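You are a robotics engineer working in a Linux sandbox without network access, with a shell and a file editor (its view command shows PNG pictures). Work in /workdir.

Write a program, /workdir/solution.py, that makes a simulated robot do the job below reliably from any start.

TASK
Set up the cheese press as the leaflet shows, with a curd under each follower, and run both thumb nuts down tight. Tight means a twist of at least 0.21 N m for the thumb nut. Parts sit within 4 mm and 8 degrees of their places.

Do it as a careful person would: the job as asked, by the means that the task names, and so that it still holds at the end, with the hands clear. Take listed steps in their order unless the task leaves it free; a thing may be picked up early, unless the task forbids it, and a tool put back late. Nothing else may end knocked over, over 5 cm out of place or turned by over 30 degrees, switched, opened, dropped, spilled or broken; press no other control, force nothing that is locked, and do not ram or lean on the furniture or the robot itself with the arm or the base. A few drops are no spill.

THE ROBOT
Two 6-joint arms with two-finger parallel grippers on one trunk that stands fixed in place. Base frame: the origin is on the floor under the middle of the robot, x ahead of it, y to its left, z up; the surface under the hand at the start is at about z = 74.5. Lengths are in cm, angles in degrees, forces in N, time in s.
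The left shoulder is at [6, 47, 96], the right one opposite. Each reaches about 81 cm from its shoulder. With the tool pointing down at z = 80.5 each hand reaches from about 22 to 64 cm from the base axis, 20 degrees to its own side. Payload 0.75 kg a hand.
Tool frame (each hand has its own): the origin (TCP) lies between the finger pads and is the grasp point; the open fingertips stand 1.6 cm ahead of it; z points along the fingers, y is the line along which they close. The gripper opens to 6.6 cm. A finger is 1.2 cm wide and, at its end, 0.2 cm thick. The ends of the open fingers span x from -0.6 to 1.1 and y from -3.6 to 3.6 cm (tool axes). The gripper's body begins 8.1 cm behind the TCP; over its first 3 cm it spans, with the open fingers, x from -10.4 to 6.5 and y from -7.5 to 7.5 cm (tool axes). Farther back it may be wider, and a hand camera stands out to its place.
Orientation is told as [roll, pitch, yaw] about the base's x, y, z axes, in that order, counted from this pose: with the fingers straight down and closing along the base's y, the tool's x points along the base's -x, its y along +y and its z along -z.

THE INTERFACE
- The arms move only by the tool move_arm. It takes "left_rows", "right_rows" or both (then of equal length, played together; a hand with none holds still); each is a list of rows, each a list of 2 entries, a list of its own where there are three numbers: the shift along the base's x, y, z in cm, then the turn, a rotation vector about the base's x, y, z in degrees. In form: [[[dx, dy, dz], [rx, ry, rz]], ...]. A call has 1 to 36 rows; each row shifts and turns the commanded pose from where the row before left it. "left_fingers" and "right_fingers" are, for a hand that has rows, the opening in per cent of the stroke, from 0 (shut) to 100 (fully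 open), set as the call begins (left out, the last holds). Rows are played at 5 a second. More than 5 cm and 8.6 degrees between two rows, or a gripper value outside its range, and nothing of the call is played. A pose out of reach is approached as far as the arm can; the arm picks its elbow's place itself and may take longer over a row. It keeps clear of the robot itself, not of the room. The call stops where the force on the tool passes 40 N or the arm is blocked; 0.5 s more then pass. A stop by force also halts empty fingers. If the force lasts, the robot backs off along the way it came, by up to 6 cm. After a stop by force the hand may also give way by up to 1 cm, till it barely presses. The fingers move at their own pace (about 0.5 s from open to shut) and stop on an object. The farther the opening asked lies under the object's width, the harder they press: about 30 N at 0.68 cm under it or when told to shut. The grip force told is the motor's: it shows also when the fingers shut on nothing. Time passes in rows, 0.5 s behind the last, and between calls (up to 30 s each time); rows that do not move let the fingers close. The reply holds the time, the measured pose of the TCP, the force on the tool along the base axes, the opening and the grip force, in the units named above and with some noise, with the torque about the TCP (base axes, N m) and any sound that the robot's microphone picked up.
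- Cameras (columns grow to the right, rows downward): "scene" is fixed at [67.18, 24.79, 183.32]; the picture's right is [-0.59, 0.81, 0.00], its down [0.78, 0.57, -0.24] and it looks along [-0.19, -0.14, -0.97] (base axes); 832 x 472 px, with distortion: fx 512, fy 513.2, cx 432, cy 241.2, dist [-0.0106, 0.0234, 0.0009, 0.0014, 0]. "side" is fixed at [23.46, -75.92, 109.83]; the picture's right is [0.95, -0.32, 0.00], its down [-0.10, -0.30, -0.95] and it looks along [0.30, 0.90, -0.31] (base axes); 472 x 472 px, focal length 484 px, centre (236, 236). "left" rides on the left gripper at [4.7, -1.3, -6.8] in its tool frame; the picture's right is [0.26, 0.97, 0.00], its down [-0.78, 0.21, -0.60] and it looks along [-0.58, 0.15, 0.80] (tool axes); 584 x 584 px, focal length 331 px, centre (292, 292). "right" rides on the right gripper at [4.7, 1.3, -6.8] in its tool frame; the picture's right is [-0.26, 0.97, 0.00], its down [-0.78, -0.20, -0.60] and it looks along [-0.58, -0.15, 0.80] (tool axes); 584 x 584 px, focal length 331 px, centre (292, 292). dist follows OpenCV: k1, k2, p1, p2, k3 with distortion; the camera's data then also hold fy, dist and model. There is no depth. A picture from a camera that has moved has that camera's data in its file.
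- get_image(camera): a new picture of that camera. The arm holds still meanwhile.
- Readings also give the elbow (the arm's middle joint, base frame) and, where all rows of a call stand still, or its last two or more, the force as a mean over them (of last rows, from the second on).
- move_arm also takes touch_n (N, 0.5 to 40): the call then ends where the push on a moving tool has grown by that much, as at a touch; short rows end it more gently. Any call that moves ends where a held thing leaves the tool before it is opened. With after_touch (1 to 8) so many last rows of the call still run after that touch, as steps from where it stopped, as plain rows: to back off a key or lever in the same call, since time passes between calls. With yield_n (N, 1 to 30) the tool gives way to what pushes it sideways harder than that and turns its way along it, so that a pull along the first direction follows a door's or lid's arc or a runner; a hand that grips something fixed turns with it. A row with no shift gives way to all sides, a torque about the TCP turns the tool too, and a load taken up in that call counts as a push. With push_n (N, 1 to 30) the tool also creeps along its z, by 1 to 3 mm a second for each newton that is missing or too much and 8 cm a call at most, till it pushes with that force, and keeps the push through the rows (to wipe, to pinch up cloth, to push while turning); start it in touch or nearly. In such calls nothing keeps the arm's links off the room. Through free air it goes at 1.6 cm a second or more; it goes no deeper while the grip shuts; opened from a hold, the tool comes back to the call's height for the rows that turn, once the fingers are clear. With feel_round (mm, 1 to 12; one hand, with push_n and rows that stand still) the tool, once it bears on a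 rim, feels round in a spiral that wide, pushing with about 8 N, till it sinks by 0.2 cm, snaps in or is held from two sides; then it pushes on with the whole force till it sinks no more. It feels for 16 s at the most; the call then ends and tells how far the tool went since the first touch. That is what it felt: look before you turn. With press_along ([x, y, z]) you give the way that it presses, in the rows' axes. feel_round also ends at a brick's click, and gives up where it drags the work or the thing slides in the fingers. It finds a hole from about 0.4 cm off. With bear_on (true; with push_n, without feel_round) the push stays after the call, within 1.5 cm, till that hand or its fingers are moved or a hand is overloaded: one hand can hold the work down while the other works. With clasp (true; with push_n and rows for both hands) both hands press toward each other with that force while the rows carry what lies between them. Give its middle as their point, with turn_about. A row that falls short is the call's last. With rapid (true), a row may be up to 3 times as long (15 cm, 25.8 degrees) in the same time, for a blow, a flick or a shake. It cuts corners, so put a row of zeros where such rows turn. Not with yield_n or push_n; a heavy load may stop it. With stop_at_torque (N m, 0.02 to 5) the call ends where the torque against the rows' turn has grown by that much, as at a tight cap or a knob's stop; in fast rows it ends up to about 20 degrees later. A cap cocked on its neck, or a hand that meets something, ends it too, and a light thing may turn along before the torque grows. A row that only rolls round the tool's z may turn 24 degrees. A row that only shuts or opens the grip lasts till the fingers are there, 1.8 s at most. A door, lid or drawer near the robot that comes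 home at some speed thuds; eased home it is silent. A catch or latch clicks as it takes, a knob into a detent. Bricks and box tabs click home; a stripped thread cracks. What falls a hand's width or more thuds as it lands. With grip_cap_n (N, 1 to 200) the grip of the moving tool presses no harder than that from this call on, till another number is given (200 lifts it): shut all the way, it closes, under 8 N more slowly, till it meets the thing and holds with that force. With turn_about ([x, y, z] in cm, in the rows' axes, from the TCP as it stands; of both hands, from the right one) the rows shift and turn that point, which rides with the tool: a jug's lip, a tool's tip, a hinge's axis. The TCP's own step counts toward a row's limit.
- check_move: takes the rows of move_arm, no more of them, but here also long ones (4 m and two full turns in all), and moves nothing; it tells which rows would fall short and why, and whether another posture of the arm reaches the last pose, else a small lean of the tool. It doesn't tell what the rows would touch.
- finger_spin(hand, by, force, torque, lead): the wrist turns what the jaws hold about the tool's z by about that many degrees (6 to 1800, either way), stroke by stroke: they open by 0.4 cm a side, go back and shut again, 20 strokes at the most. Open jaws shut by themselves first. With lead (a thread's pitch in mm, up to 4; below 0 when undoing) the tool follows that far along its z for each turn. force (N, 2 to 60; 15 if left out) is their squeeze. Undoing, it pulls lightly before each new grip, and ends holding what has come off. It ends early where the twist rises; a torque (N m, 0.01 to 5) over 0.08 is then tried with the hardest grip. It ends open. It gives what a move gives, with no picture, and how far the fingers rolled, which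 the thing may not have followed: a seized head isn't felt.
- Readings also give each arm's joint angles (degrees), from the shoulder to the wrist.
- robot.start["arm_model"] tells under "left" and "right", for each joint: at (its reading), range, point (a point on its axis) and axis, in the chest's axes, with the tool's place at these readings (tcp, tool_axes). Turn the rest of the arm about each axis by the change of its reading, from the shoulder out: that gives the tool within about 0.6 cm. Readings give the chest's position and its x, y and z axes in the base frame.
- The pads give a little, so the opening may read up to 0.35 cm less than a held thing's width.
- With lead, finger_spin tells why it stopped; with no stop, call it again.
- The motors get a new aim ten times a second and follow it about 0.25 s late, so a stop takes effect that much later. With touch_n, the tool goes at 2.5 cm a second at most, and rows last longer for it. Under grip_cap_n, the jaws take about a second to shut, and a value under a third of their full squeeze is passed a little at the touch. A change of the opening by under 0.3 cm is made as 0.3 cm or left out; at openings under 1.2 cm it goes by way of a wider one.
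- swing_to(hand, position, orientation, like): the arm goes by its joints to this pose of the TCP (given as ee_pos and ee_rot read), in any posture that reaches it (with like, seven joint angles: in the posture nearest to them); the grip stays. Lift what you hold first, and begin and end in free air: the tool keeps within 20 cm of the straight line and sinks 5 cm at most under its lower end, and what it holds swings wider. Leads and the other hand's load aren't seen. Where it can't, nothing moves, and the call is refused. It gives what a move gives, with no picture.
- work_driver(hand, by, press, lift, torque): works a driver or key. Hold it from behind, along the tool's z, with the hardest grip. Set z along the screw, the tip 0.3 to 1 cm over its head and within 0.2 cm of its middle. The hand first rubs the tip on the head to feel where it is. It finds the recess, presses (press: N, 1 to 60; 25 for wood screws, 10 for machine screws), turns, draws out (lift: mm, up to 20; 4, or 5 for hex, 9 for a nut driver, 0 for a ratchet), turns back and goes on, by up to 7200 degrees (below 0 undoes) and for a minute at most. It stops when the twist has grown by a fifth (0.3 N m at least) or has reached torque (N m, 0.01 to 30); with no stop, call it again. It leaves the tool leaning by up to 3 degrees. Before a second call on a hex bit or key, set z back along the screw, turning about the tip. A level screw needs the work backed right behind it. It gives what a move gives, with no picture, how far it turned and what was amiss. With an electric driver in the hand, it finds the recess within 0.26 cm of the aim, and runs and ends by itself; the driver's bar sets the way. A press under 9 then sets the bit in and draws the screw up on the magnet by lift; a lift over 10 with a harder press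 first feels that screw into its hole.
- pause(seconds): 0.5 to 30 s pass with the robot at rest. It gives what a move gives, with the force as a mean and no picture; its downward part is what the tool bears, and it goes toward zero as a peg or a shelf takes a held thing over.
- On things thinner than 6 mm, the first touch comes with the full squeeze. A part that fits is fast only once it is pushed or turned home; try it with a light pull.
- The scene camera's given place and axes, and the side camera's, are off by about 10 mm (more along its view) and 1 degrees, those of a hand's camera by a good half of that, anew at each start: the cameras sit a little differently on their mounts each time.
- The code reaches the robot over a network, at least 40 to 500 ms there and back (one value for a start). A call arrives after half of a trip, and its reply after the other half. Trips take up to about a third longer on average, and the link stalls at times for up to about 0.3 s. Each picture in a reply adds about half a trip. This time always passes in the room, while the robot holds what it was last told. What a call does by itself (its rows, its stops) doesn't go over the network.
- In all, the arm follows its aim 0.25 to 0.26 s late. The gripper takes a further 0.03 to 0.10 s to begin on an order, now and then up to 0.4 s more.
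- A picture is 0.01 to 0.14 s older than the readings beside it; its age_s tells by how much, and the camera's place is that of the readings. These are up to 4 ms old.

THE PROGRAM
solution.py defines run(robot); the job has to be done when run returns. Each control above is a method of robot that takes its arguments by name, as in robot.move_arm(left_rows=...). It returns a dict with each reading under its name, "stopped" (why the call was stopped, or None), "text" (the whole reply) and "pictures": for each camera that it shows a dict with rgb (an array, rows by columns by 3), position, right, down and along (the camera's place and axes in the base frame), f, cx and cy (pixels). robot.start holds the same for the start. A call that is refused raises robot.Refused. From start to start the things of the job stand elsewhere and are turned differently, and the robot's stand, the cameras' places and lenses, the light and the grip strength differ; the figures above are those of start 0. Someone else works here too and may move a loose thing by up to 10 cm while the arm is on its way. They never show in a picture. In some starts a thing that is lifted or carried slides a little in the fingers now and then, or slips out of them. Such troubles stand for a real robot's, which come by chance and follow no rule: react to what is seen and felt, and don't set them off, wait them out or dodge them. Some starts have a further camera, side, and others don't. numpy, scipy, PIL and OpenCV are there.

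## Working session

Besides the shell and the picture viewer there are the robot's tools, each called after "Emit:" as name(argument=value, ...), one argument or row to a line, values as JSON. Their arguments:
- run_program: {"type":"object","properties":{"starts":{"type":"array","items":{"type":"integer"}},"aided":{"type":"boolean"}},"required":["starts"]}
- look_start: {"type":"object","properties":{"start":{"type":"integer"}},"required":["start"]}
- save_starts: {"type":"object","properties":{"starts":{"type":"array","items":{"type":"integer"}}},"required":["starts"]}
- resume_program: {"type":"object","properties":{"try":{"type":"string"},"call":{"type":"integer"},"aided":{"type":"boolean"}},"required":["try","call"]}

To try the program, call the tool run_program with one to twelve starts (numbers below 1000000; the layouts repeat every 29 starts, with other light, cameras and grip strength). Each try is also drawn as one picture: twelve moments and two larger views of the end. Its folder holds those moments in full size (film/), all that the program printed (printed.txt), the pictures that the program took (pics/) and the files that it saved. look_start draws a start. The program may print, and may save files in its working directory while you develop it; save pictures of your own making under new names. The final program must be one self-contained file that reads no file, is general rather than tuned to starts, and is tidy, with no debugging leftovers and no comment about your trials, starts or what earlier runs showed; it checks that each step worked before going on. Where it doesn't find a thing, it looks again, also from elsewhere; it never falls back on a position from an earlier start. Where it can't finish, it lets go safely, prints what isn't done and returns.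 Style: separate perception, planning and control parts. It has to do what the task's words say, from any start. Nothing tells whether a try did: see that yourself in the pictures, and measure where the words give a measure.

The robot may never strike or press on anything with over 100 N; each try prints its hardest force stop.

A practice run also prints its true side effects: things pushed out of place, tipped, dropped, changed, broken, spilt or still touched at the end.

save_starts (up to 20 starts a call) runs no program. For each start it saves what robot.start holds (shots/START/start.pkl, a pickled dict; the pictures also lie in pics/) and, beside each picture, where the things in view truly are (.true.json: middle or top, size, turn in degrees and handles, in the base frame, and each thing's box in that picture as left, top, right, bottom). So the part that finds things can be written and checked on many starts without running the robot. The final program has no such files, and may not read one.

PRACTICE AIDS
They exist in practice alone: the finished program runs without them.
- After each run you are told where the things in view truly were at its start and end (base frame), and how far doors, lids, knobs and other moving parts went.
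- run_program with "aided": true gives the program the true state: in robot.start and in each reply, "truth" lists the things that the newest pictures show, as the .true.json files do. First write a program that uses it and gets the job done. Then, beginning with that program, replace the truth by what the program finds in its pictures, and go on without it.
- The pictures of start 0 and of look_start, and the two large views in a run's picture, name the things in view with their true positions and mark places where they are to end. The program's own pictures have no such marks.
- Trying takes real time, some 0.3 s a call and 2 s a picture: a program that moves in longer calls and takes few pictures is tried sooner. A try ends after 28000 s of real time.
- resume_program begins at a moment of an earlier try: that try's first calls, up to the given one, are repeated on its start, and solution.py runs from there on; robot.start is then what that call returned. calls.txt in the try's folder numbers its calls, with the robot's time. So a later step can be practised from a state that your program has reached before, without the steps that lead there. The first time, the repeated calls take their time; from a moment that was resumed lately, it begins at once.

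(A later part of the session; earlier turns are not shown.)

```bash
cd /workdir; cat src/60_skills.py
```

```text
class Worker:
    """Carries out plans with the rig, checks them by eye and keeps the scene up to date."""

    def __init__(self, rig, scene, press):
        self.rig, self.scene, self.press = rig, scene, press
        self.base_heights = {}

    def arm_of(self, eye):
        return self.rig.arms[self.rig.eyes.index(eye)]

    def surroundings(self, arm, *but):
        """All that may be in an arm's way or in its camera's: the things and the other hand."""
        hands = [Thing(GRIPPER, other.tool) for other in self.rig.arms if other is not arm]
        return Scene(self.scene.table, self.scene.without(*but).things + hands)

    def travel(self, arm, goal, **options):
        load = arm.hold.local(arm.load.shape.skin[::len(arm.load.shape.skin) // 150 + 1]) if arm.load else ()
        route = plan_route(self.surroundings(arm, arm.load), arm.eye, arm.told, arm.eye.told_joints(goal), arm.opening, load)
        self.rig.play({arm: arm.through(route, 2.6 if arm.load else 3.6)}, **options)

    def park(self, arm):
        rest = rest_pose(arm.kinematics)
        if norm(arm.tool.p - rest.p) > 4:
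            self.travel(arm, rest)

    def sight(self, arm, thing, views, guess, need, fixed=False):
        """The pose in which an arm's views show a thing."""
        kind = SQUEEZED_CURD if thing is arm.load and thing.kind is CURD else thing.kind
        pose = refit(kind, guess, views, self.surroundings(arm, thing, arm.load).things, need, fixed)
        if not pose:
            raise Setback(f"the {kind.name} is not {'in the fingers' if thing is arm.load else 'where it was'}")
        return pose

    def measure(self, arm, thing, views, doubt=0.6, need=SEEN, fixed=False):
        thing.pose = self.sight(arm, thing, views, Guess.resting(thing, doubt), need, fixed)

    def measure_base(self, arm, views, doubt=0.6, need=GLIMPSED):
        """Measures the base anew. Each arm has it at a slightly different height, and starts from its own."""
        press, base = self.press, self.press.base
        press.move_to(Pose([*base.pose.p[:2], self.base_heights.get(arm, base.pose.p[2])], base.pose.R))
        press.move_to(self.sight(arm, base, views, Guess.resting(base, doubt), need))
        self.base_heights[arm] = base.pose.p[2]

    def measure_load(self, arm, view):
        """Sees how the load lies in the fingers."""
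        arm.load.pose = self.sight(arm, arm.load, [view], Guess.held(arm.load, arm.tool), FELT)
        arm.hold = arm.load.pose.inverse() @ arm.tool
        view.held = [Thing(arm.load.kind, arm.load.pose)]

    def measure_seat(self, arm, seat, views, doubt=0.6):
        if seat.host:
            self.measure_base(arm, views, doubt)
        if seat.host and seat.host.host:
            self.measure(arm, seat.host.part, views, doubt, GLIMPSED, fixed=True)

    def measure_nut(self, arm, nut, views):
        """Measures a nut that has been turned: it sinks, may lag behind the fingers and may drag the press a little."""
        guess = Guess(nut.pose, (0.4, 0.45, 0.15), (1, 1, 12), NUT.shape.middle, arm.tool.R)
        seen = self.sight(arm, nut, views, guess, GLIMPSED, fixed=True)
        self.press.drag(nut.pose.p, seen.p)
        nut.pose = seen

    def reach(self, take):
        """Brings the open fingers round a thing, looking at it twice on the way."""
        arm, grip, planned = self.arm_of(take.eye), GRIPS[take.thing.kind], take.tool
        self.rig.fingers([arm], Hand.OPEN)
        self.travel(arm, take.tool.backed(LOOK_BACK))
        views = [self.rig.look(arm)]
        if take.thing in self.press.parts():
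            self.measure_base(arm, views)
        self.measure(arm, take.thing, views)
        if span(planned, take.tool) > 2 or norm(planned.p - take.tool.p) > 0.8:
            raise Surprise(f"the {take.thing.kind.name} has been moved")
        self.rig.move(arm, take.tool.backed(3.0))
        views.append(self.rig.look(arm))
        self.measure(arm, take.thing, views, 0.3)
        self.sight(arm, take.thing, views[1:], Guess.resting(take.thing, 0.3), GLIMPSED, fixed=True)
        self.rig.fingers([arm], grip.opening)
        tips = np.array([(Hand.PAD_X, end * grip.width / 2, Hand.TIP) for end in ENDS])
        self.rig.move(arm, take.tool.backed(1.6), 1.0)
        self.rig.settle(arm, take.tool.backed(1.6), tips, 0.15)
        self.rig.move(arm, take.tool.shifted(-0.05 * Z), 0.6, free=False)
        for _ in range(3):
            if norm(arm.tool(tips) - take.tool(tips)).max() > 0.25:
                self.rig.play({arm: [arm.told + arm.nudge(take.tool, tips)]}, free=False)
        off = take.tool.local(arm.tool(tips)) - tips
        if norm(off[:, :2]).max() > 0.5 or not -0.5 < off[:, 2].mean() < 0.9:
            raise Surprise(f"the fingers do not get round the {take.thing.kind.name}")

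    def clench(self, arms, kind):
        grip = GRIPS[kind]
        self.rig.fingers(arms, 0, grip.force)
        for _ in range(3):
            if not grip.give and all(arm.opening < grip.width + 0.1 for arm in arms):
                break
            self.rig.call("pause", seconds=0.5)
        if not all(self.grips(arm, kind) for arm in arms):
            raise Setback(f"the fingers have missed the {kind.name}")

    @staticmethod
    def grips(arm, kind):
        """Whether the fingers stand as they do on a part of this kind."""
        grip = GRIPS[kind]
        return max(grip.width - grip.give - 0.6, 0.1) < arm.opening < grip.width - grip.give + 0.5

    def pick(self, take):
        """Takes a thing up and returns the take as it has turned out."""
        arm, thing = self.arm_of(take.eye), take.thing
        self.reach(take)
        self.clench([arm], thing.kind)
        thing.pose = thing.pose @ take.turn
        off_centre = arm.tool.local(thing.pose(take.hold(GRIPS[thing.kind].pad)))[1]
        arm.load, arm.hold = thing, thing.pose.inverse() @ arm.tool.shifted(off_centre * arm.tool.R[:, 1])
        self.lift_clear(arm)
        self.measure_load(arm, self.rig.look(arm))
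        return Take(0, arm.eye, thing, Pose(), arm.hold, take.risk)

    def lift(self, arm, height):
        goal = arm.tool.shifted(height * Z)
        for _ in range(3):
            if goal.p[2] - arm.tool.p[2] > 0.6:
                self.rig.move(arm, goal, 0.8)

    def lift_clear(self, arm):
        """Lifts the load straight up, till it is out of whatever it stands on or in."""
        for _ in range(4):
            self.lift(arm, 2.2)
            if min(map(arm.load.gap, self.scene.without(arm.load).things)) > 0.4:
                break

    def put(self, carry):
        """Brings the load into its seat, lets it go and sees where it has come to rest."""
        arm, seat, thing = self.arm_of(carry.take.eye), carry.seat, carry.take.thing

        def tool(height):
            return (seat.pose @ carry.turn).shifted(Z * height) @ arm.hold

        self.travel(arm, tool(seat.entry + HOVER))
        if seat.host:
            self.thread(arm, seat, tool)
        if seat.host and thing.kind is NUT:
            seat.run = min(Arm.ROLL_END - arm.told[5], 270)
            self.rig.roll(arm, seat.run, 0)
        else:
            self.lower(arm, tool, seat.release(arm.hold))
        if seat.host and thing.kind is PAN:
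            self.jiggle(arm, seat.pose)
        rest = seat.pose @ carry.turn
        if not seat.host:
            rest = rest.shifted((thing.middle - rest(thing.shape.middle)) * (1, 1, 0))
        thing.pose = Pose(rest.p, thing.pose.R if seat.host and thing.kind is NUT else rest.R)
        self.let_go([arm], thing.kind)
        self.rig.move(arm, arm.tool.backed(LOOK_BACK), 1.3)
        self.rig.fingers([arm], Hand.OPEN)
        views = [self.rig.look(arm)]
        self.measure_seat(arm, seat, views, 0.4)
        self.measure(arm, thing, views)

    def put_aside(self, thing):
        """Takes a thing out of the way, to a free spot."""
        takes = find_takes(self.scene, self.rig.eyes, thing)
        if not takes:
            raise Setback(f"a {thing.kind.name} lies in the way and cannot be taken")
        take = min(takes, key=lambda take: take.cost)
        self.clear_way_for(take.eye)
        self.put(plan_set_down(self.scene, self.pick(take)))

    def lower(self, arm, tool, height):
        """Brings the load down to a height above its seat; tool gives the tool's pose for such a height."""
        for _ in range(3):
            above = arm.tool.p[2] - tool(height).p[2]
            if above > 0.35:
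                self.rig.move(arm, tool(height - 0.1), 0.7, free=False)
            elif height > 0 and above < -0.25:
                self.rig.press(arm, above - 0.1)

    def jiggle(self, arm, place):
        """Works the load to and fro and toward the hand, so that no side of it stays up on the edge of its place."""
        along, across = place.R[:, 0], place.R[:, 1] * np.sign(place.local(arm.tool.p)[1])
        shifts = (0.2 * across, 0.2 * across + 0.35 * along, 0.2 * across - 0.35 * along, 0.45 * across, 0 * across)
        stations = [arm.eye.told_joints(arm.tool.shifted(shift - 0.15 * Z)) for shift in shifts]
        self.rig.play({arm: [q for q in stations for _ in range(3)]}, free=False)

    def thread(self, arm, seat, tool):
        """Gets the load started in the mouth of its seat; tool gives the tool's pose for a height above the seat."""
        def enters(beyond):
            self.rig.press(arm, arm.tool.p[2] - tool(seat.entry - depth).p[2] + beyond)
            return is_in()

        def is_in():
            return arm.tool.p[2] < tool(seat.entry - 0.7 * depth + 0.18).p[2]

        depth = min(seat.entry - seat.release(arm.hold), 1.2)
        for aside in (0, 0, 0.12, -0.12):
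            self.aim(arm, seat, tool, aside)
            if enters(0.3):
                return
            if enters(0.8):
                self.measure_load(arm, self.rig.look(arm))
                if is_in() and norm((arm.load.middle - seat.pose.p)[:2]) < 0.7:
                    return
            self.lift(arm, tool(seat.entry + HOVER).p[2] - arm.tool.p[2])
        raise Setback(f"the {seat.kind.name} does not go into its place")

    def aim(self, arm, seat, tool, aside):
        """Brings the load from its hover to just above the mouth of its seat, aside along the line of sight.

        The bar hides the rods from the camera, so it is first held beside them.
        """
        views, stations = [], [(HOVER, 0, 0.6), (0.9, 0, 0.3)]
        beside = -4.5 * np.sign(arm.eye.mount.p[1]) * unit(arm.tool.R[:, 1] * (1, 1, 0))
        if seat.kind is BAR and np.isfinite(strain(arm.eye, arm.tool.shifted(beside))):
            stations.insert(0, (HOVER, beside, 0.6))
        for height, shift, doubt in stations:
            goal = tool(seat.entry + height).shifted(shift)
            if span(arm.tool, goal) > 1:
                self.rig.move(arm, goal, 1.0)
            views.append(self.rig.look(arm))
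            self.measure_load(arm, views[-1])
            self.measure_seat(arm, seat, views, doubt)
        ends = ENDS if seat.kind.period == OBLONG else (0,)
        mouth = arm.hold.local([X * end * 0.82 * seat.kind.shape.radius for end in ends])
        goal = tool(seat.entry).shifted(aside * unit((arm.tool.p - views[-1].camera.p) * (1, 1, 0)))
        above = arm.eye.tool(arm.eye.told_joints(goal) - 0.45 * Arm.SHOULDER)
        self.rig.move(arm, above, 1.0)
        self.rig.settle(arm, above, mouth, 0.05)

    def let_go(self, arms, kind):
        for arm in arms:
            arm.load = None
        self.rig.fingers(arms, GRIPS[kind].width + RELEASE)

    def tighten(self, seat):
        """Runs a nut down onto its spring, stroke by stroke, and returns the twist that it then bears."""
        nut = seat.part
        nut.pose = level_pose(nut.pose.p, nut.pose.yaw)
        take = plan_turning(self.rig.eyes, nut)
        arm = self.clear_way_for(take.eye)
        self.reach(take)
        resists = seat.run > NUT_RUN - 250
        for _ in range(24):
            twist = self.twist_home(arm, nut) if resists else 0
            if twist > TIGHT:
                break
            resists = self.stroke(arm, seat)
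            self.follow_nut(arm, nut, take.hold)
        self.rig.move(arm, arm.tool.backed(LOOK_BACK), 1.3)
        self.rig.fingers([arm], Hand.OPEN)
        views = [self.rig.look(arm)]
        self.measure_base(arm, views, 1.0)
        self.measure_nut(arm, nut, views)
        if twist <= TIGHT or nut.pose.p[2] > seat.pose.p[2] - NUT_TRAVEL + 0.4:
            raise Setback("the thumb nut does not run down")
        return twist

    def stroke(self, arm, seat):
        """Turns a nut with a grip that can slip, slowly near the end of its run, and tells whether it has resisted."""
        nut, opening = seat.part, GRIPS[NUT].opening
        most, pace = (270, 23.5) if seat.run < NUT_RUN - 550 else (135, 4)
        self.rig.roll(arm, -45 * max(0, np.ceil((arm.told[5] + most - Arm.ROLL_END) / 45)), opening)
        start = arm.told[5]
        self.rig.roll(arm, most, 0, 12, pace, stop_at_torque=0.1)
        stopped = self.rig.reply["stopped"]
        if not stopped and not self.grips(arm, NUT):
            raise Setback("the fingers have missed the thumb nut")
        self.rig.fingers([arm], opening)
        nut.pose, seat.run = screwed(nut.pose, arm.told[5] - start), seat.run + arm.told[5] - start
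        if stopped:
            self.rig.anchor(arm)
        return bool(stopped)

    def follow_nut(self, arm, nut, hold):
        """Keeps the open fingers round a nut that is being turned."""
        self.measure_nut(arm, nut, [self.rig.look(arm)])
        goal = Pose(nut.pose.p + hold.p, swing(arm.tool.axis, -Z) @ arm.tool.R)
        for _ in range(2):
            if norm(goal.p - arm.tool.p) > 0.2:
                self.rig.play({arm: [arm.told + arm.nudge(goal, np.zeros((1, 3)))]}, free=False)

    def twist_home(self, arm, nut):
        """Turns a nut on in small steps with the hardest grip. Returns the greatest twist beyond the wrist's friction."""
        opening = GRIPS[NUT].opening
        self.rig.roll(arm, -45 * (arm.told[5] > Arm.ROLL_END - 70) - 3, opening)
        friction, twist, greatest, start = max(self.rig.roll(arm, 3, opening), 0.04), 0, 0, arm.told[5]
        while greatest < 1.5 * TIGHT and arm.kinematics.joints(arm.command)[5] < start + 40:
            twist = self.rig.roll(arm, np.clip(8 * (1.7 * TIGHT - twist), 0.7, 2), 0) - friction
            greatest = max(greatest, twist)
        self.rig.fingers([arm], opening)
        nut.pose = screwed(nut.pose, arm.told[5] - start)
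        return greatest if greatest > 1.25 * TIGHT else 0

    def clear_way_for(self, eye):
        """Parks the other arm and returns the one with this eye."""
        for arm in self.rig.arms:
            if arm.eye is not eye:
                self.park(arm)
        return self.arm_of(eye)

    def withdraw(self, arm):
        """Opens a hand that stands among the things, and backs it out or raises it."""
        def hemmed_in():
            return self.surroundings(arm).clearance(arm.tool(Hand.points(arm.opening)[0])).min() < 2.5

        if hemmed_in():
            self.rig.fingers([arm], arm.opening + RELEASE)
        for _ in range(4):
            goals = [goal for goal in (arm.tool.backed(3), arm.tool.shifted(3 * Z)) if np.isfinite(strain(arm.eye, goal))]
            if goals and hemmed_in():
                self.rig.move(arm, goals[0], 1.0, free=False)

    def let_down(self, arm):
        """Lowers a load where it is, onto whatever is under it, and lets it go."""
        points = np.vstack([arm.load.pose(arm.load.shape.skin), arm.tool(Hand.points(arm.opening)[0])])
        around = self.surroundings(arm, arm.load)
        fall = next(fall for fall in itertools.count(0, 0.3) if around.clearance(points - fall * Z).min() < 0.3)
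        try:
            self.rig.move(arm, arm.tool.shifted(-fall * Z), 1.0, free=False)
        finally:
            self.let_go([arm], arm.load.kind)

    def free_hands(self, anywhere=False):
        """Gets the hands out of the work, and sets down what they still hold: at a free spot, or anywhere."""
        for arm in self.rig.arms:
            if arm.load and anywhere:
                self.let_down(arm)
            elif arm.load and self.grips(arm, arm.load.kind):
                self.lift_clear(arm)
                self.put(plan_set_down(self.scene, Take(0, arm.eye, arm.load, Pose(), arm.hold, 0)))
            self.scene.things, arm.load = self.scene.without(arm.load).things, None
            self.withdraw(arm)
        for arm in self.rig.arms:
            self.park(arm)
        self.rig.fingers(self.rig.arms, Hand.OPEN)

    def pull_base(self, take, pull):
        """Slides the base over the table by one collar."""
        arm, base = self.clear_way_for(take.eye), self.press.base
        self.reach(take)
        self.clench([arm], BASE)
        start, rod = arm.tool, base.pose(take.turn(ROD_X * X))
        try:
            self.rig.move(arm, start.shifted(pull), 0.7, free=False)
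        finally:
            self.press.drag(rod, rod + arm.tool.p - start.p)
            self.let_go([arm], BASE)
        self.leave_base([arm])
        self.park(arm)

    def move_base(self):
        """Lifts the base by its collars with both hands to where both can work on it."""
        base, arms = self.press.base, self.rig.arms
        goal, lift, holds = plan_base_move(self.scene, self.rig.eyes, base)
        for arm, hold in zip(arms, holds):
            self.reach(Take(0, arm.eye, base, Pose(), hold, 0))
        self.clench(arms, BASE)
        start = level_pose(base.pose.p, base.pose.yaw)
        holds = [start.inverse() @ arm.tool for arm in arms]

        def follow(poses, free=True):
            self.rig.play({arm: [arm.eye.told_joints(pose @ hold) for pose in poses] for arm, hold in zip(arms, holds)}, free)

        try:
            for rows in (6, 2):
                follow([start.shifted(Z * lift * (1 - (rows - 2) / 4 * (1 - share))) for share in eased(rows)])
            follow(base_way(start, goal, lift, int(span(start, goal) / 1.4) + 8)[1:])
        finally:
            now = (arms[0].tool @ holds[0].inverse()).toward(arms[1].tool @ holds[1].inverse(), 0.5)
            base.pose = level_pose([*now.p[:2], start.p[2]], now.yaw)
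            follow([base.pose.shifted(Z * (lift - (lift + 0.5) * share)) for share in eased(2 * lift)
                    if lift - (lift + 0.5) * share < now.p[2] - start.p[2]] or [base.pose], free=False)
            self.let_go(arms, BASE)
        self.leave_base(arms)

    def leave_base(self, arms):
        """Backs hands away from the base, and sees where it now stands."""
        self.rig.play({arm: arm.line(arm.tool.backed(LOOK_BACK), 1.3) for arm in arms})
        self.rig.fingers(arms, Hand.OPEN)
        for arm in arms:
            self.measure_base(arm, [self.rig.look(arm)], 1.0, SEEN)
```

```bash
cd /workdir; cat src/70_job.py src/90_dev.py src/45_base.py
```

```text
# ======================================================================================
# THE JOB
# ======================================================================================

class Job:
    """Works through the leaflet, and takes stock anew after each setback."""

    SETBACKS, STEPS = 12, 45

    def __init__(self, robot):
        self.rig, self.worker = Rig(robot), None
        self.troubles = Setback, robot.Refused, ValueError, RuntimeError
        self.laps, self.steps, self.tries, self.turned = 0, 0, 0, []

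    def survey(self):
        """Pictures of the whole table."""
        arms, views = self.rig.arms, []
        for poses in zip(*[survey_poses(arm.kinematics, self.laps) for arm in arms]):
            self.rig.play({arm: arm.through([arm.told, arm.eye.told_joints(pose)], 3.6) for arm, pose in zip(arms, poses)})
            views += [self.rig.look(arm) for arm in arms]
        self.laps += 1
        return views

    def get_bearings(self):
        """Calibrates the arms and finds the table and all that is on it."""
        self.rig.anchor(*self.rig.arms)
        views = []
        for _ in range(3):
            views += self.survey()
            if calibrate(views) > 60:
                relief, things = Relief(views), []
                for kind in KINDS:
                    things += search(kind, kind.count, views, relief, things)
                scene = Scene(relief.table(), things)
                if not scene.lacks():
                    things += fittings(scene.of(BOARD), scene.of(BAR)[0])
                    self.worker = Worker(self.rig, scene, Press(scene.of(BASE)[0]))
                    return
        raise Setback("the parts are not all to be seen")

    def take_stock(self):
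        """Checks what is known against new pictures, and looks for what is no longer where it was."""
        scene, press, views = self.worker.scene, self.worker.press, []
        self.worker.free_hands()
        for need in (SURE, SEEN, GLIMPSED):
            views += self.survey()
            relief = Relief(views)
            if find_press_again(scene, press, views, relief):
                review(scene, press, views, relief, need)
                if not scene.lacks():
                    return
        raise Setback(f"a {(scene.lacks() or [BASE])[0].name} is not to be seen")

    def fill(self, seat):
        """Carries a part into a seat or nearer to it. With each try it ventures farther from the plan that seems best."""
        worker, scene, eyes = self.worker, self.worker.scene, self.rig.eyes
        loose = [thing for thing in scene.without(*worker.press.parts()).things if thing.kind in PARTS]
        in_the_way = list(filter(seat.is_blocked_by, loose))
        if any(thing.kind is not seat.kind for thing in in_the_way):
            return worker.put_aside(max(in_the_way, key=lambda thing: thing.middle[2]))
        loose = in_the_way or [thing for thing in loose if thing.kind is seat.kind]
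        choices, dice = [find_takes(scene, eyes, thing) for thing in loose], np.random.default_rng(self.steps)
        for take in itertools.chain(*choices):
            take.cost += max(self.tries - 1, 0) * dice.random()
        carry = plan_carry(scene, eyes, choices, seat)
        worker.clear_way_for(carry.take.eye)
        take = worker.pick(carry.take)
        carry = plan_direct(scene, [take], carry.seat)
        if carry.take is None:
            carry = plan_carry(scene, eyes, [[take]], seat)
        worker.put(carry)
        if seat.holds(take.thing.pose):
            seat.part, self.tries = take.thing, 0

    def next_step(self):
        """Does what is due. The first nut is tried once more when the second is tight."""
        worker, press = self.worker, self.worker.press
        self.steps, self.tries = self.steps + 1, self.tries + 1
        try:
            if press.parts() == [press.base] and base_awkwardness(self.rig.eyes, [press.base.pose])[0] > 25:
                take, pull = plan_pull(worker.scene, self.rig.eyes, press.base)
                worker.pull_base(take, pull) if take else worker.move_base()
            elif press.vacant():
                self.turned = []
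                self.fill(press.vacant()[0])
            else:
                self.turned.append(worker.tighten(press.seats[-2 + len(self.turned) % 2]))
                self.tries = 0
        except Surprise:
            if self.tries % 4 == 0:
                raise
            for arm in self.rig.arms:
                worker.withdraw(arm)

    def left_to_do(self):
        if not self.worker:
            return ["the parts are not found, so nothing is set up"]
        missing = [f"a {seat.kind.name} is not in its place" for seat in self.worker.press.vacant()]
        return missing + ["the thumb nuts are not both known to be tight"] * (len(self.turned) < 3)

    def do(self):
        for setbacks in range(self.SETBACKS):
            try:
                if not self.worker:
                    self.get_bearings()
                elif setbacks:
                    self.take_stock()
                while self.left_to_do() and self.steps < self.STEPS:
                    self.next_step()
                break
            except self.troubles as setback:
                print(f"Setback: {setback}")
        self.stand_clear()
        if self.left_to_do():
            print("Not done: " + "; ".join(self.left_to_do()))
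        else:
            print("The press is set up; the nuts bore {:.2f} and {:.2f} N m.".format(*self.turned[1:]))

    def stand_clear(self):
        for anywhere in (False, False, True, True) if self.worker else ():
            try:
                return self.worker.free_hands(anywhere)
            except self.troubles as setback:
                print(f"Setback: {setback}")


def run(robot):
    Job(robot).do()


# ---------------- practice harness (not part of the final program) ----------------
import pickle as _pickle, time as _time, traceback as _tb, os as _os, glob as _glob, copy as _copy
np.set_printoptions(precision=2, suppress=True, linewidth=200)
_LOGF = open("dev.txt", "w")
def dbg(*a): _LOGF.write(" ".join(map(str, a)) + "\n"); _LOGF.flush()
class _Spy:
    def __init__(s, robot): s._r = robot; s.start = robot.start; s.Refused = robot.Refused; s.log = []; s.truth = robot.start.get("truth"); s.time = robot.start.get("time", 0); s.pics = 0; s.offset = 0
    def _strip(s, o):
        d = dict(o); d["pictures"] = {c: {k: v for k, v in p.items() if k != "rgb"} for c, p in o.get("pictures", {}).items()}
        return d
    def __getattr__(s, name):
        f = getattr(s._r, name)
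        def call(**k):
            try: o = f(**k)
            except s.Refused as e: dbg("REFUSED", name, e); raise
            s.log.append((name, k, s._strip(o)))
            if o.get("truth"): s.truth = o["truth"]
            s.time = o.get("time", s.time)
            extra = {a: b for a, b in o.items() if not a.startswith(("left_", "right_", "chest", "left joints", "right joints")) and a not in ("text", "time", "pictures", "truth", "stopped", "taken", "stops so far") and not a.startswith("stopped")}
            if o.get("stopped") or extra: dbg("  !call", len(s.log), name, "t", s.time, "stopped:", (o.get("stopped") or "")[:90], extra or "")
            return o
        return call
def _registry():
    reg = {k: v for k, v in globals().items() if isinstance(v, (Kind, type)) and not k.startswith("_")}
    reg.update({k + ".shape": v.shape for k, v in reg.items() if isinstance(v, Kind)}); reg["SPY"] = SPY; reg["REFUSED"] = SPY.Refused
    return reg
def _dump(obj, name):
    ids = {id(v): k for k, v in _registry().items() if getattr(v, "__module__", "") != "builtins" and (not isinstance(v, type) or v.__module__ == Pose.__module__) or k == "REFUSED"}
    class P(_pickle.Pickler):
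        def persistent_id(s, o): return ids.get(id(o))
    with open(name, "wb") as f: P(f).dump(obj)
def _load(name):
    reg = _registry()
    class U(_pickle.Unpickler):
        def persistent_load(s, k): return reg[k]
    return U(open(name, "rb")).load()
def _wrap(owner, name, after=None, before=None):
    f = owner[name] if isinstance(owner, dict) else getattr(owner, name)
    def g(*a, **k):
        memo = before(*a, **k) if before else None
        r = f(*a, **k)
        if after: after(r, memo, *a, **k)
        return r
    owner.__setitem__(name, g) if isinstance(owner, dict) else setattr(owner, name, g)
def _tag(): return "[%d %.0fs]" % (len(SPY.log), SPY.time)
_FITS = []
def _light(v): w = _copy.copy(v); w.rgb = None; return w
_CAND = []
def _refit_after(r, memo, kind, guess, views, others, need, fixed=False):
    pose = r or guess.pose; m = kind.shape.middle
    sup = max([s for p, s in _CAND if p is r] or [s for p, s in _CAND]); k = [p is r for p, s in _CAND].index(True) if r else -1
    dbg("    fit#%d %-9s n%d sup %.2f k%d/%d moved %s turned %s tilt %.1f at %s%s" % (len(_FITS), kind.name, len(views), sup, k, len(_CAND), pose(m) - guess.pose(m), rotation_vector(pose.R @ guess.pose.R.T).round(1), pose.tilt, pose(m), "" if r else " FAILED"))
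    _FITS.append((kind, guess.pose, pose, [_light(v) for v in views], [_copy.copy(o) for o in others], guess, (need, fixed)))
def _look_after(view, memo, rig, arm): SPY.pics += 1; view.index = len(SPY.log)
def _settle_after(r, memo, rig, arm, goal, points, tolerance):
    dbg("    settle %s: %d calls, miss %.2f -> %.2f off %s rot %s" % (arm.hand, len(SPY.log) - memo[0], memo[1], norm(arm.miss(arm.told, goal, points)[:-3]), (arm.tool(points) - goal(points)).mean(0), rotation_vector(arm.tool.R @ goal.R.T).round(1)))
_PLAYS = []
def _play_after(r, memo, rig, paths, free=True, **o):
    for arm, path in paths.items():
        _PLAYS.append((arm.hand, free, bool(arm.load), memo[arm.hand][0], path, memo[arm.hand][1], arm.told, len(SPY.log)))
        t = arm.eye.tool(path[-1])
        if not free or norm(arm.tool.p - t.p) > 0.45: dbg("    play %s %s rows %d free %s at %s off %s F %s" % (_tag(), arm.hand, len(path), free, arm.tool.p, arm.tool.p - t.p, rig.reply.get(arm.hand + "_contact_force")))
def _step_before(job, *a):
    job.calls = SPY.offset + len(SPY.log)
    _dump(job, "ck_%d.pkl" % job.calls); dbg("checkpoint", job.calls, "time", SPY.time, "cpu %.0f" % _time.process_time())
def _bearings_after(r, memo, job):
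    for t in job.worker.scene.things: dbg("  %-14s %s yaw %.0f tilt %.0f sup %.2f" % (t.kind.name, t.middle, t.pose.yaw, t.pose.tilt, getattr(t, "support", 0)))
    dbg("  table", job.worker.scene.table.min_bound, job.worker.scene.table.max_bound)
    for e in job.rig.eyes: dbg("  errors", e.errors)
def _hold(t): return "%s lean %.0f roll %.0f p %s" % (t.thing.kind.name, 180 - t.hold.tilt, np.degrees(np.arcsin(t.hold.R[2, 1])), t.hold.p)
_G = globals()
_wrap(_G, "candidates", lambda r, *a: _CAND.__setitem__(slice(None), r))
_wrap(_G, "refit", _refit_after)
_wrap(_G, "calibrate", lambda r, m, views: (dbg("calibrate", r), _dump([_light(v) for v in views], "survey_%d.pkl" % len(SPY.log))))
_wrap(Rig, "look", _look_after)
_wrap(Rig, "play", _play_after, lambda rig, paths, *a, **k: {arm.hand: (arm.told, arm.commands(p)[1]) for arm, p in paths.items()})
_wrap(Rig, "settle", _settle_after, lambda rig, arm, goal, points, tolerance: (len(SPY.log), norm(arm.miss(arm.told, goal, points)[:-3])))
_wrap(Worker, "reach", before=lambda w, t: dbg(_tag(), "REACH", w.arm_of(t.eye).hand, _hold(t), "cost %.1f tool tilt %.0f" % (t.cost, 180 - t.tool.tilt)))
_wrap(Worker, "clench", lambda r, m, w, arms, kind: dbg("    width", [(a.opening, w.rig.reply[a.hand + "_finger_force"]) for a in arms]))
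_wrap(Worker, "put", lambda r, m, w, c: dbg("    PUT off", c.seat.pose.local(c.take.thing.pose.p), "tilt %.1f" % c.take.thing.pose.tilt), lambda w, c: dbg(_tag(), "PUT", _hold(c.take), "to", c.seat.pose.p, "" if c.seat.host else "RELAY", "cost %.1f" % c.cost))
_wrap(Job, "next_step", before=_step_before)
_wrap(Job, "get_bearings", _bearings_after); _wrap(Job, "take_stock", _bearings_after, _step_before)
_wrap(Rig, "roll", lambda r, m, rig, arm, by, opening, *a, **k: dbg("    roll %.1f open %.1f -> j6 %.1f twist %.2f w %.2f F %s" % (by, opening, arm.told[5], r, arm.opening, rig.reply[arm.hand + "_contact_force"])))
_wrap(Worker, "tighten", lambda r, m, w, s: dbg("    TIGHT %.2f off" % r, s.pose.local(s.part.pose.p)), lambda w, s: dbg(_tag(), "TIGHTEN"))
_wrap(_G, "identify", lambda r, m, kind, pose, *a: dbg("    identify", kind.name, pose.p, "->", r and "%s %.2f" % (r.middle, r.support)))
def _setback_init(s, text): Exception.__init__(s, text); dbg(_tag(), "SETBACK", text); _save()
Setback.__init__ = _setback_init
def _save(): _pickle.dump((SPY._strip(SPY.start), SPY.log), open("log.pkl", "wb")); _dump(_FITS, "fits.pkl"); _dump(_PLAYS, "plays.pkl")
def _resumed(robot):
    for line in open("/workdir/resume.txt").read().split():
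        for ck in _glob.glob("/workdir/runs/%s/ck_*.pkl" % line):
            job = _load(ck)
            if -0.06 < robot.start["time"] - job.rig.reply["time"] < 2.5 and all(norm(np.subtract(job.rig.reply[h + "_ee_pos"], robot.start[h + "_ee_pos"])) < 0.4 for h in HANDS):
                dbg("resumed", ck); SPY.offset = job.calls
                for k, v in dict(steps=0, tries=0, turned=[], laps=1).items(): vars(job).setdefault(k, v)
                job.troubles = Setback, robot.Refused, ValueError, RuntimeError; return job
    raise RuntimeError("no checkpoint for time %s" % robot.start.get("time"))
import sys as _sys, builtins as _b
def print(*a):
    if _sys.exc_info()[0] and not issubclass(_sys.exc_info()[0], Setback): dbg("ERROR", _tb.format_exc()[-1500:])
    _b.print(*a)
View.held = []
_main = _G.get("experiment", lambda job: job.do())
def run(robot):
    global SPY
    SPY = _Spy(robot); t0 = _time.time()
    try: _main(_resumed(robot) if robot.start.get("time", 1) > 0 else Job(SPY))
    except Exception: dbg("\n".join(l for l in _tb.format_exc().splitlines() if "File" in l and " in g" not in l or not l.startswith(" "))); print(_tb.format_exc().splitlines()[-1])
    finally:
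        dbg("real s", round(_time.time() - t0), "cpu", round(_time.process_time()), "sim", SPY.time, "pics", SPY.pics)
        _save()
Job.SETBACKS = 5


BASE_RIM = BASE.shape.solids[0].rim(0.1, 0.6, 1.0)[0]


def base_awkwardness(eyes, poses):
    """For poses of the base, how badly the arms reach its rods and the places of its molds."""
    places = np.array([pose(np.outer((-ROD_X, ROD_X, -RING_X, RING_X, 0), X)) for pose in poses])
    reach = np.array([norm((places - eye.kinematics.shoulder)[..., :2]) for eye in eyes])
    nuts = reach[..., :2].min(0)
    cost = ((np.maximum(nuts - 49, 0) / 3) ** 2).sum(1) + 100 * (nuts.max(1) > 55.5)
    cost += ((np.maximum(reach[..., 2:] - 52, 0) / 5) ** 2).sum((0, 2))
    return cost + ((np.maximum(reach[..., :2] - 60, 0) / 8) ** 2).sum((0, 2))


def plan_pull(scene, eyes, base):
    """A take and a shift by which one hand slides the base nearer, if the two would have to lift it at full stretch."""
    def stretch(shift):
        rods = base.pose(np.outer(ENDS, ROD_X * X)) + shift
        return min(norm((rods[::order] - [eye.kinematics.shoulder for eye in eyes])[:, :2]).max() for order in ENDS)

    def is_free(shift):
        rim = base.pose(BASE_RIM) + shift
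        return scene.without(base).clearance(rim, 2, -np.inf).min() > 1.2 and scene.inset(rim).min() > 4

    def surcharge(take):
        there = [take.tool.shifted(pull).backed(back) for back in (0, LOOK_BACK)]
        crowding = scene.crowding([take.tool], GRIPS[BASE].opening) + scene.without(base).crowding(there, GRIPS[BASE].opening)
        return crowding + sum(strain(take.eye, tool) for tool in there)

    pull = 0 * X
    while stretch(pull) > 62 and norm(pull) < 14:
        steps = [step for step in (-X, unit(Y - X), unit(-Y - X)) if is_free(pull + step) and stretch(pull + step) < stretch(pull) - 0.3]
        if not steps:
            break
        pull = pull + min(steps, key=lambda step: stretch(pull + step))
    worthwhile = stretch(0 * X) > max(66, stretch(pull) + 2) and all(is_free(share * pull) for share in (0.25, 0.5, 0.75))
    return cheapest([(take.cost, take) for take in find_takes(scene, eyes, base)] if worthwhile else [], surcharge)[1], pull


def base_goals(scene, eyes, base):
    """Some different poses on the bare table at which the press can be worked on, each after its cost."""
    poses = [level_pose((x, y, base.pose.p[2]), base.pose.yaw + turn)
             for x in np.arange(27, 47, 1.0) for y in np.arange(-14, 15, 1.0) for turn in range(-120, 121, 10)]
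    cost = base_awkwardness(eyes, poses)
    cost += [0.01 * abs(wrap(pose.yaw - base.pose.yaw)) + 0.02 * norm(pose.p - base.pose.p) for pose in poses]
    order = np.argsort(cost)[:5000]
    rims = np.array([poses[i](BASE_RIM) for i in order])
    rest = scene.without(base)
    room = rest.clearance(rims, 5, -np.inf).min(1)
    parts = rest.without(*scene.of(BOARD)).clearance(rims + Z, 5, -np.inf).min(1)
    covers = [any(np.all(np.abs(poses[i].local(thing.middle))[:2] < (12, 7)) for thing in rest.things) for i in order]
    inset = scene.inset(rims).min(1)
    cost = cost[order] + 0.3 * (5 - parts) ** 2 + np.maximum(2.5 - np.minimum(room, inset), 0) ** 2
    cost[(room < 1.2) | (inset < 1.0) | covers] = np.inf
    goals = []
    for i in np.argsort(cost):
        pose = poses[order[i]]
        if cost[i] < 100 and all(norm(pose.p - other.p) > 2.5 or abs(wrap(pose.yaw - other.yaw)) > 15 for _, other in goals):
            goals.append((cost[i], pose))
    return goals[:30]


def base_way(start, goal, lift, count):
    """Poses of the base from start to goal, lift above them; it turns mostly on the second half."""
    shares = np.linspace(0, 1, count)
    shares = shares ** 2 * (3 - 2 * shares)
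    return [Pose(start.toward(goal, share).p + Z * lift, start.toward(goal, share ** 1.5).R) for share in shares]


def plan_base_move(scene, eyes, base):
    """A goal for the base, how high to lift it, and for each arm the tool's pose in the base's frame."""
    underside = box_points((-11.7, -6.5, 0), (11.7, 6.5, 0.1), 0.8)
    underside = np.vstack([underside, underside + 2.4 * Z])
    holds = [[turn @ grasp.hold for grasp in GRIPS[BASE].grasps] for turn in BASE.symmetries()]

    @functools.cache
    def plan(goal):
        for lift in (2.5, 4, 5.5, 7, 8.5, 10):
            way = base_way(base.pose, goal, lift, 17)
            if scene.without(base).clearance(np.array([pose(underside) for pose in way])).min() > 1.4:
                break
        way = [base.pose, *way[::2], goal]
        cost, tools = min((two_hands(scene, eyes, base, way, holds[::order]) for order in ENDS), key=lambda option: option[0])
        return cost, lift, tools

    goal = cheapest([(2 * cost, goal) for cost, goal in base_goals(scene, eyes, base)], lambda goal: plan(goal)[0])[1]
    if not goal or plan(goal)[0] > 45:
        raise Setback("the base cannot be brought within reach")
    return goal, *plan(goal)[1:]


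def two_hands(scene, eyes, base, way, choices):
    """The cheapest pair of holds with which both arms can follow the base along a way."""
    def costs(eye, hold):
        for pose in (way[0], way[-1], *way[1:-1]):
            yield strain(eye, pose @ hold)
        for pose in (way[0], way[-1]):
            yield strain(eye, (pose @ hold).backed(LOOK_BACK))

    def worst(eye, hold):
        finite = list(itertools.takewhile(np.isfinite, costs(eye, hold)))
        if len(finite) < len(way) + 2:
            return np.inf
        path = np.array([eye.told_joints(pose @ hold) for pose in way])
        return np.inf if flips(path) else max(finite) + (max(0, 48 - path[:, 2].min()) / 9) ** 2

    def surcharge(pair):
        if min(Hand.SHAPE.distance(pair[0].local(pair[1].backed(back)(Hand.BODY))).min() for back in (-LOOK_BACK, 0, LOOK_BACK)) < 3:
            return np.inf
        ends = [(way[0] @ hold).backed(back) for hold in pair for back in (0, 2, 4, LOOK_BACK)]
        along = [pose @ hold for pose in way for hold in pair]
        return scene.crowding(ends, GRIPS[BASE].opening) + scene.without(base).crowding(along, GRIPS[BASE].opening)

    options = [sorted(((worst(eye, hold), hold) for hold in holds), key=lambda option: option[0])[:15] for eye, holds in zip(eyes, choices)]
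    return cheapest([(a[0] + b[0], (a[1], b[1])) for a, b in itertools.product(*options)], surcharge)
```

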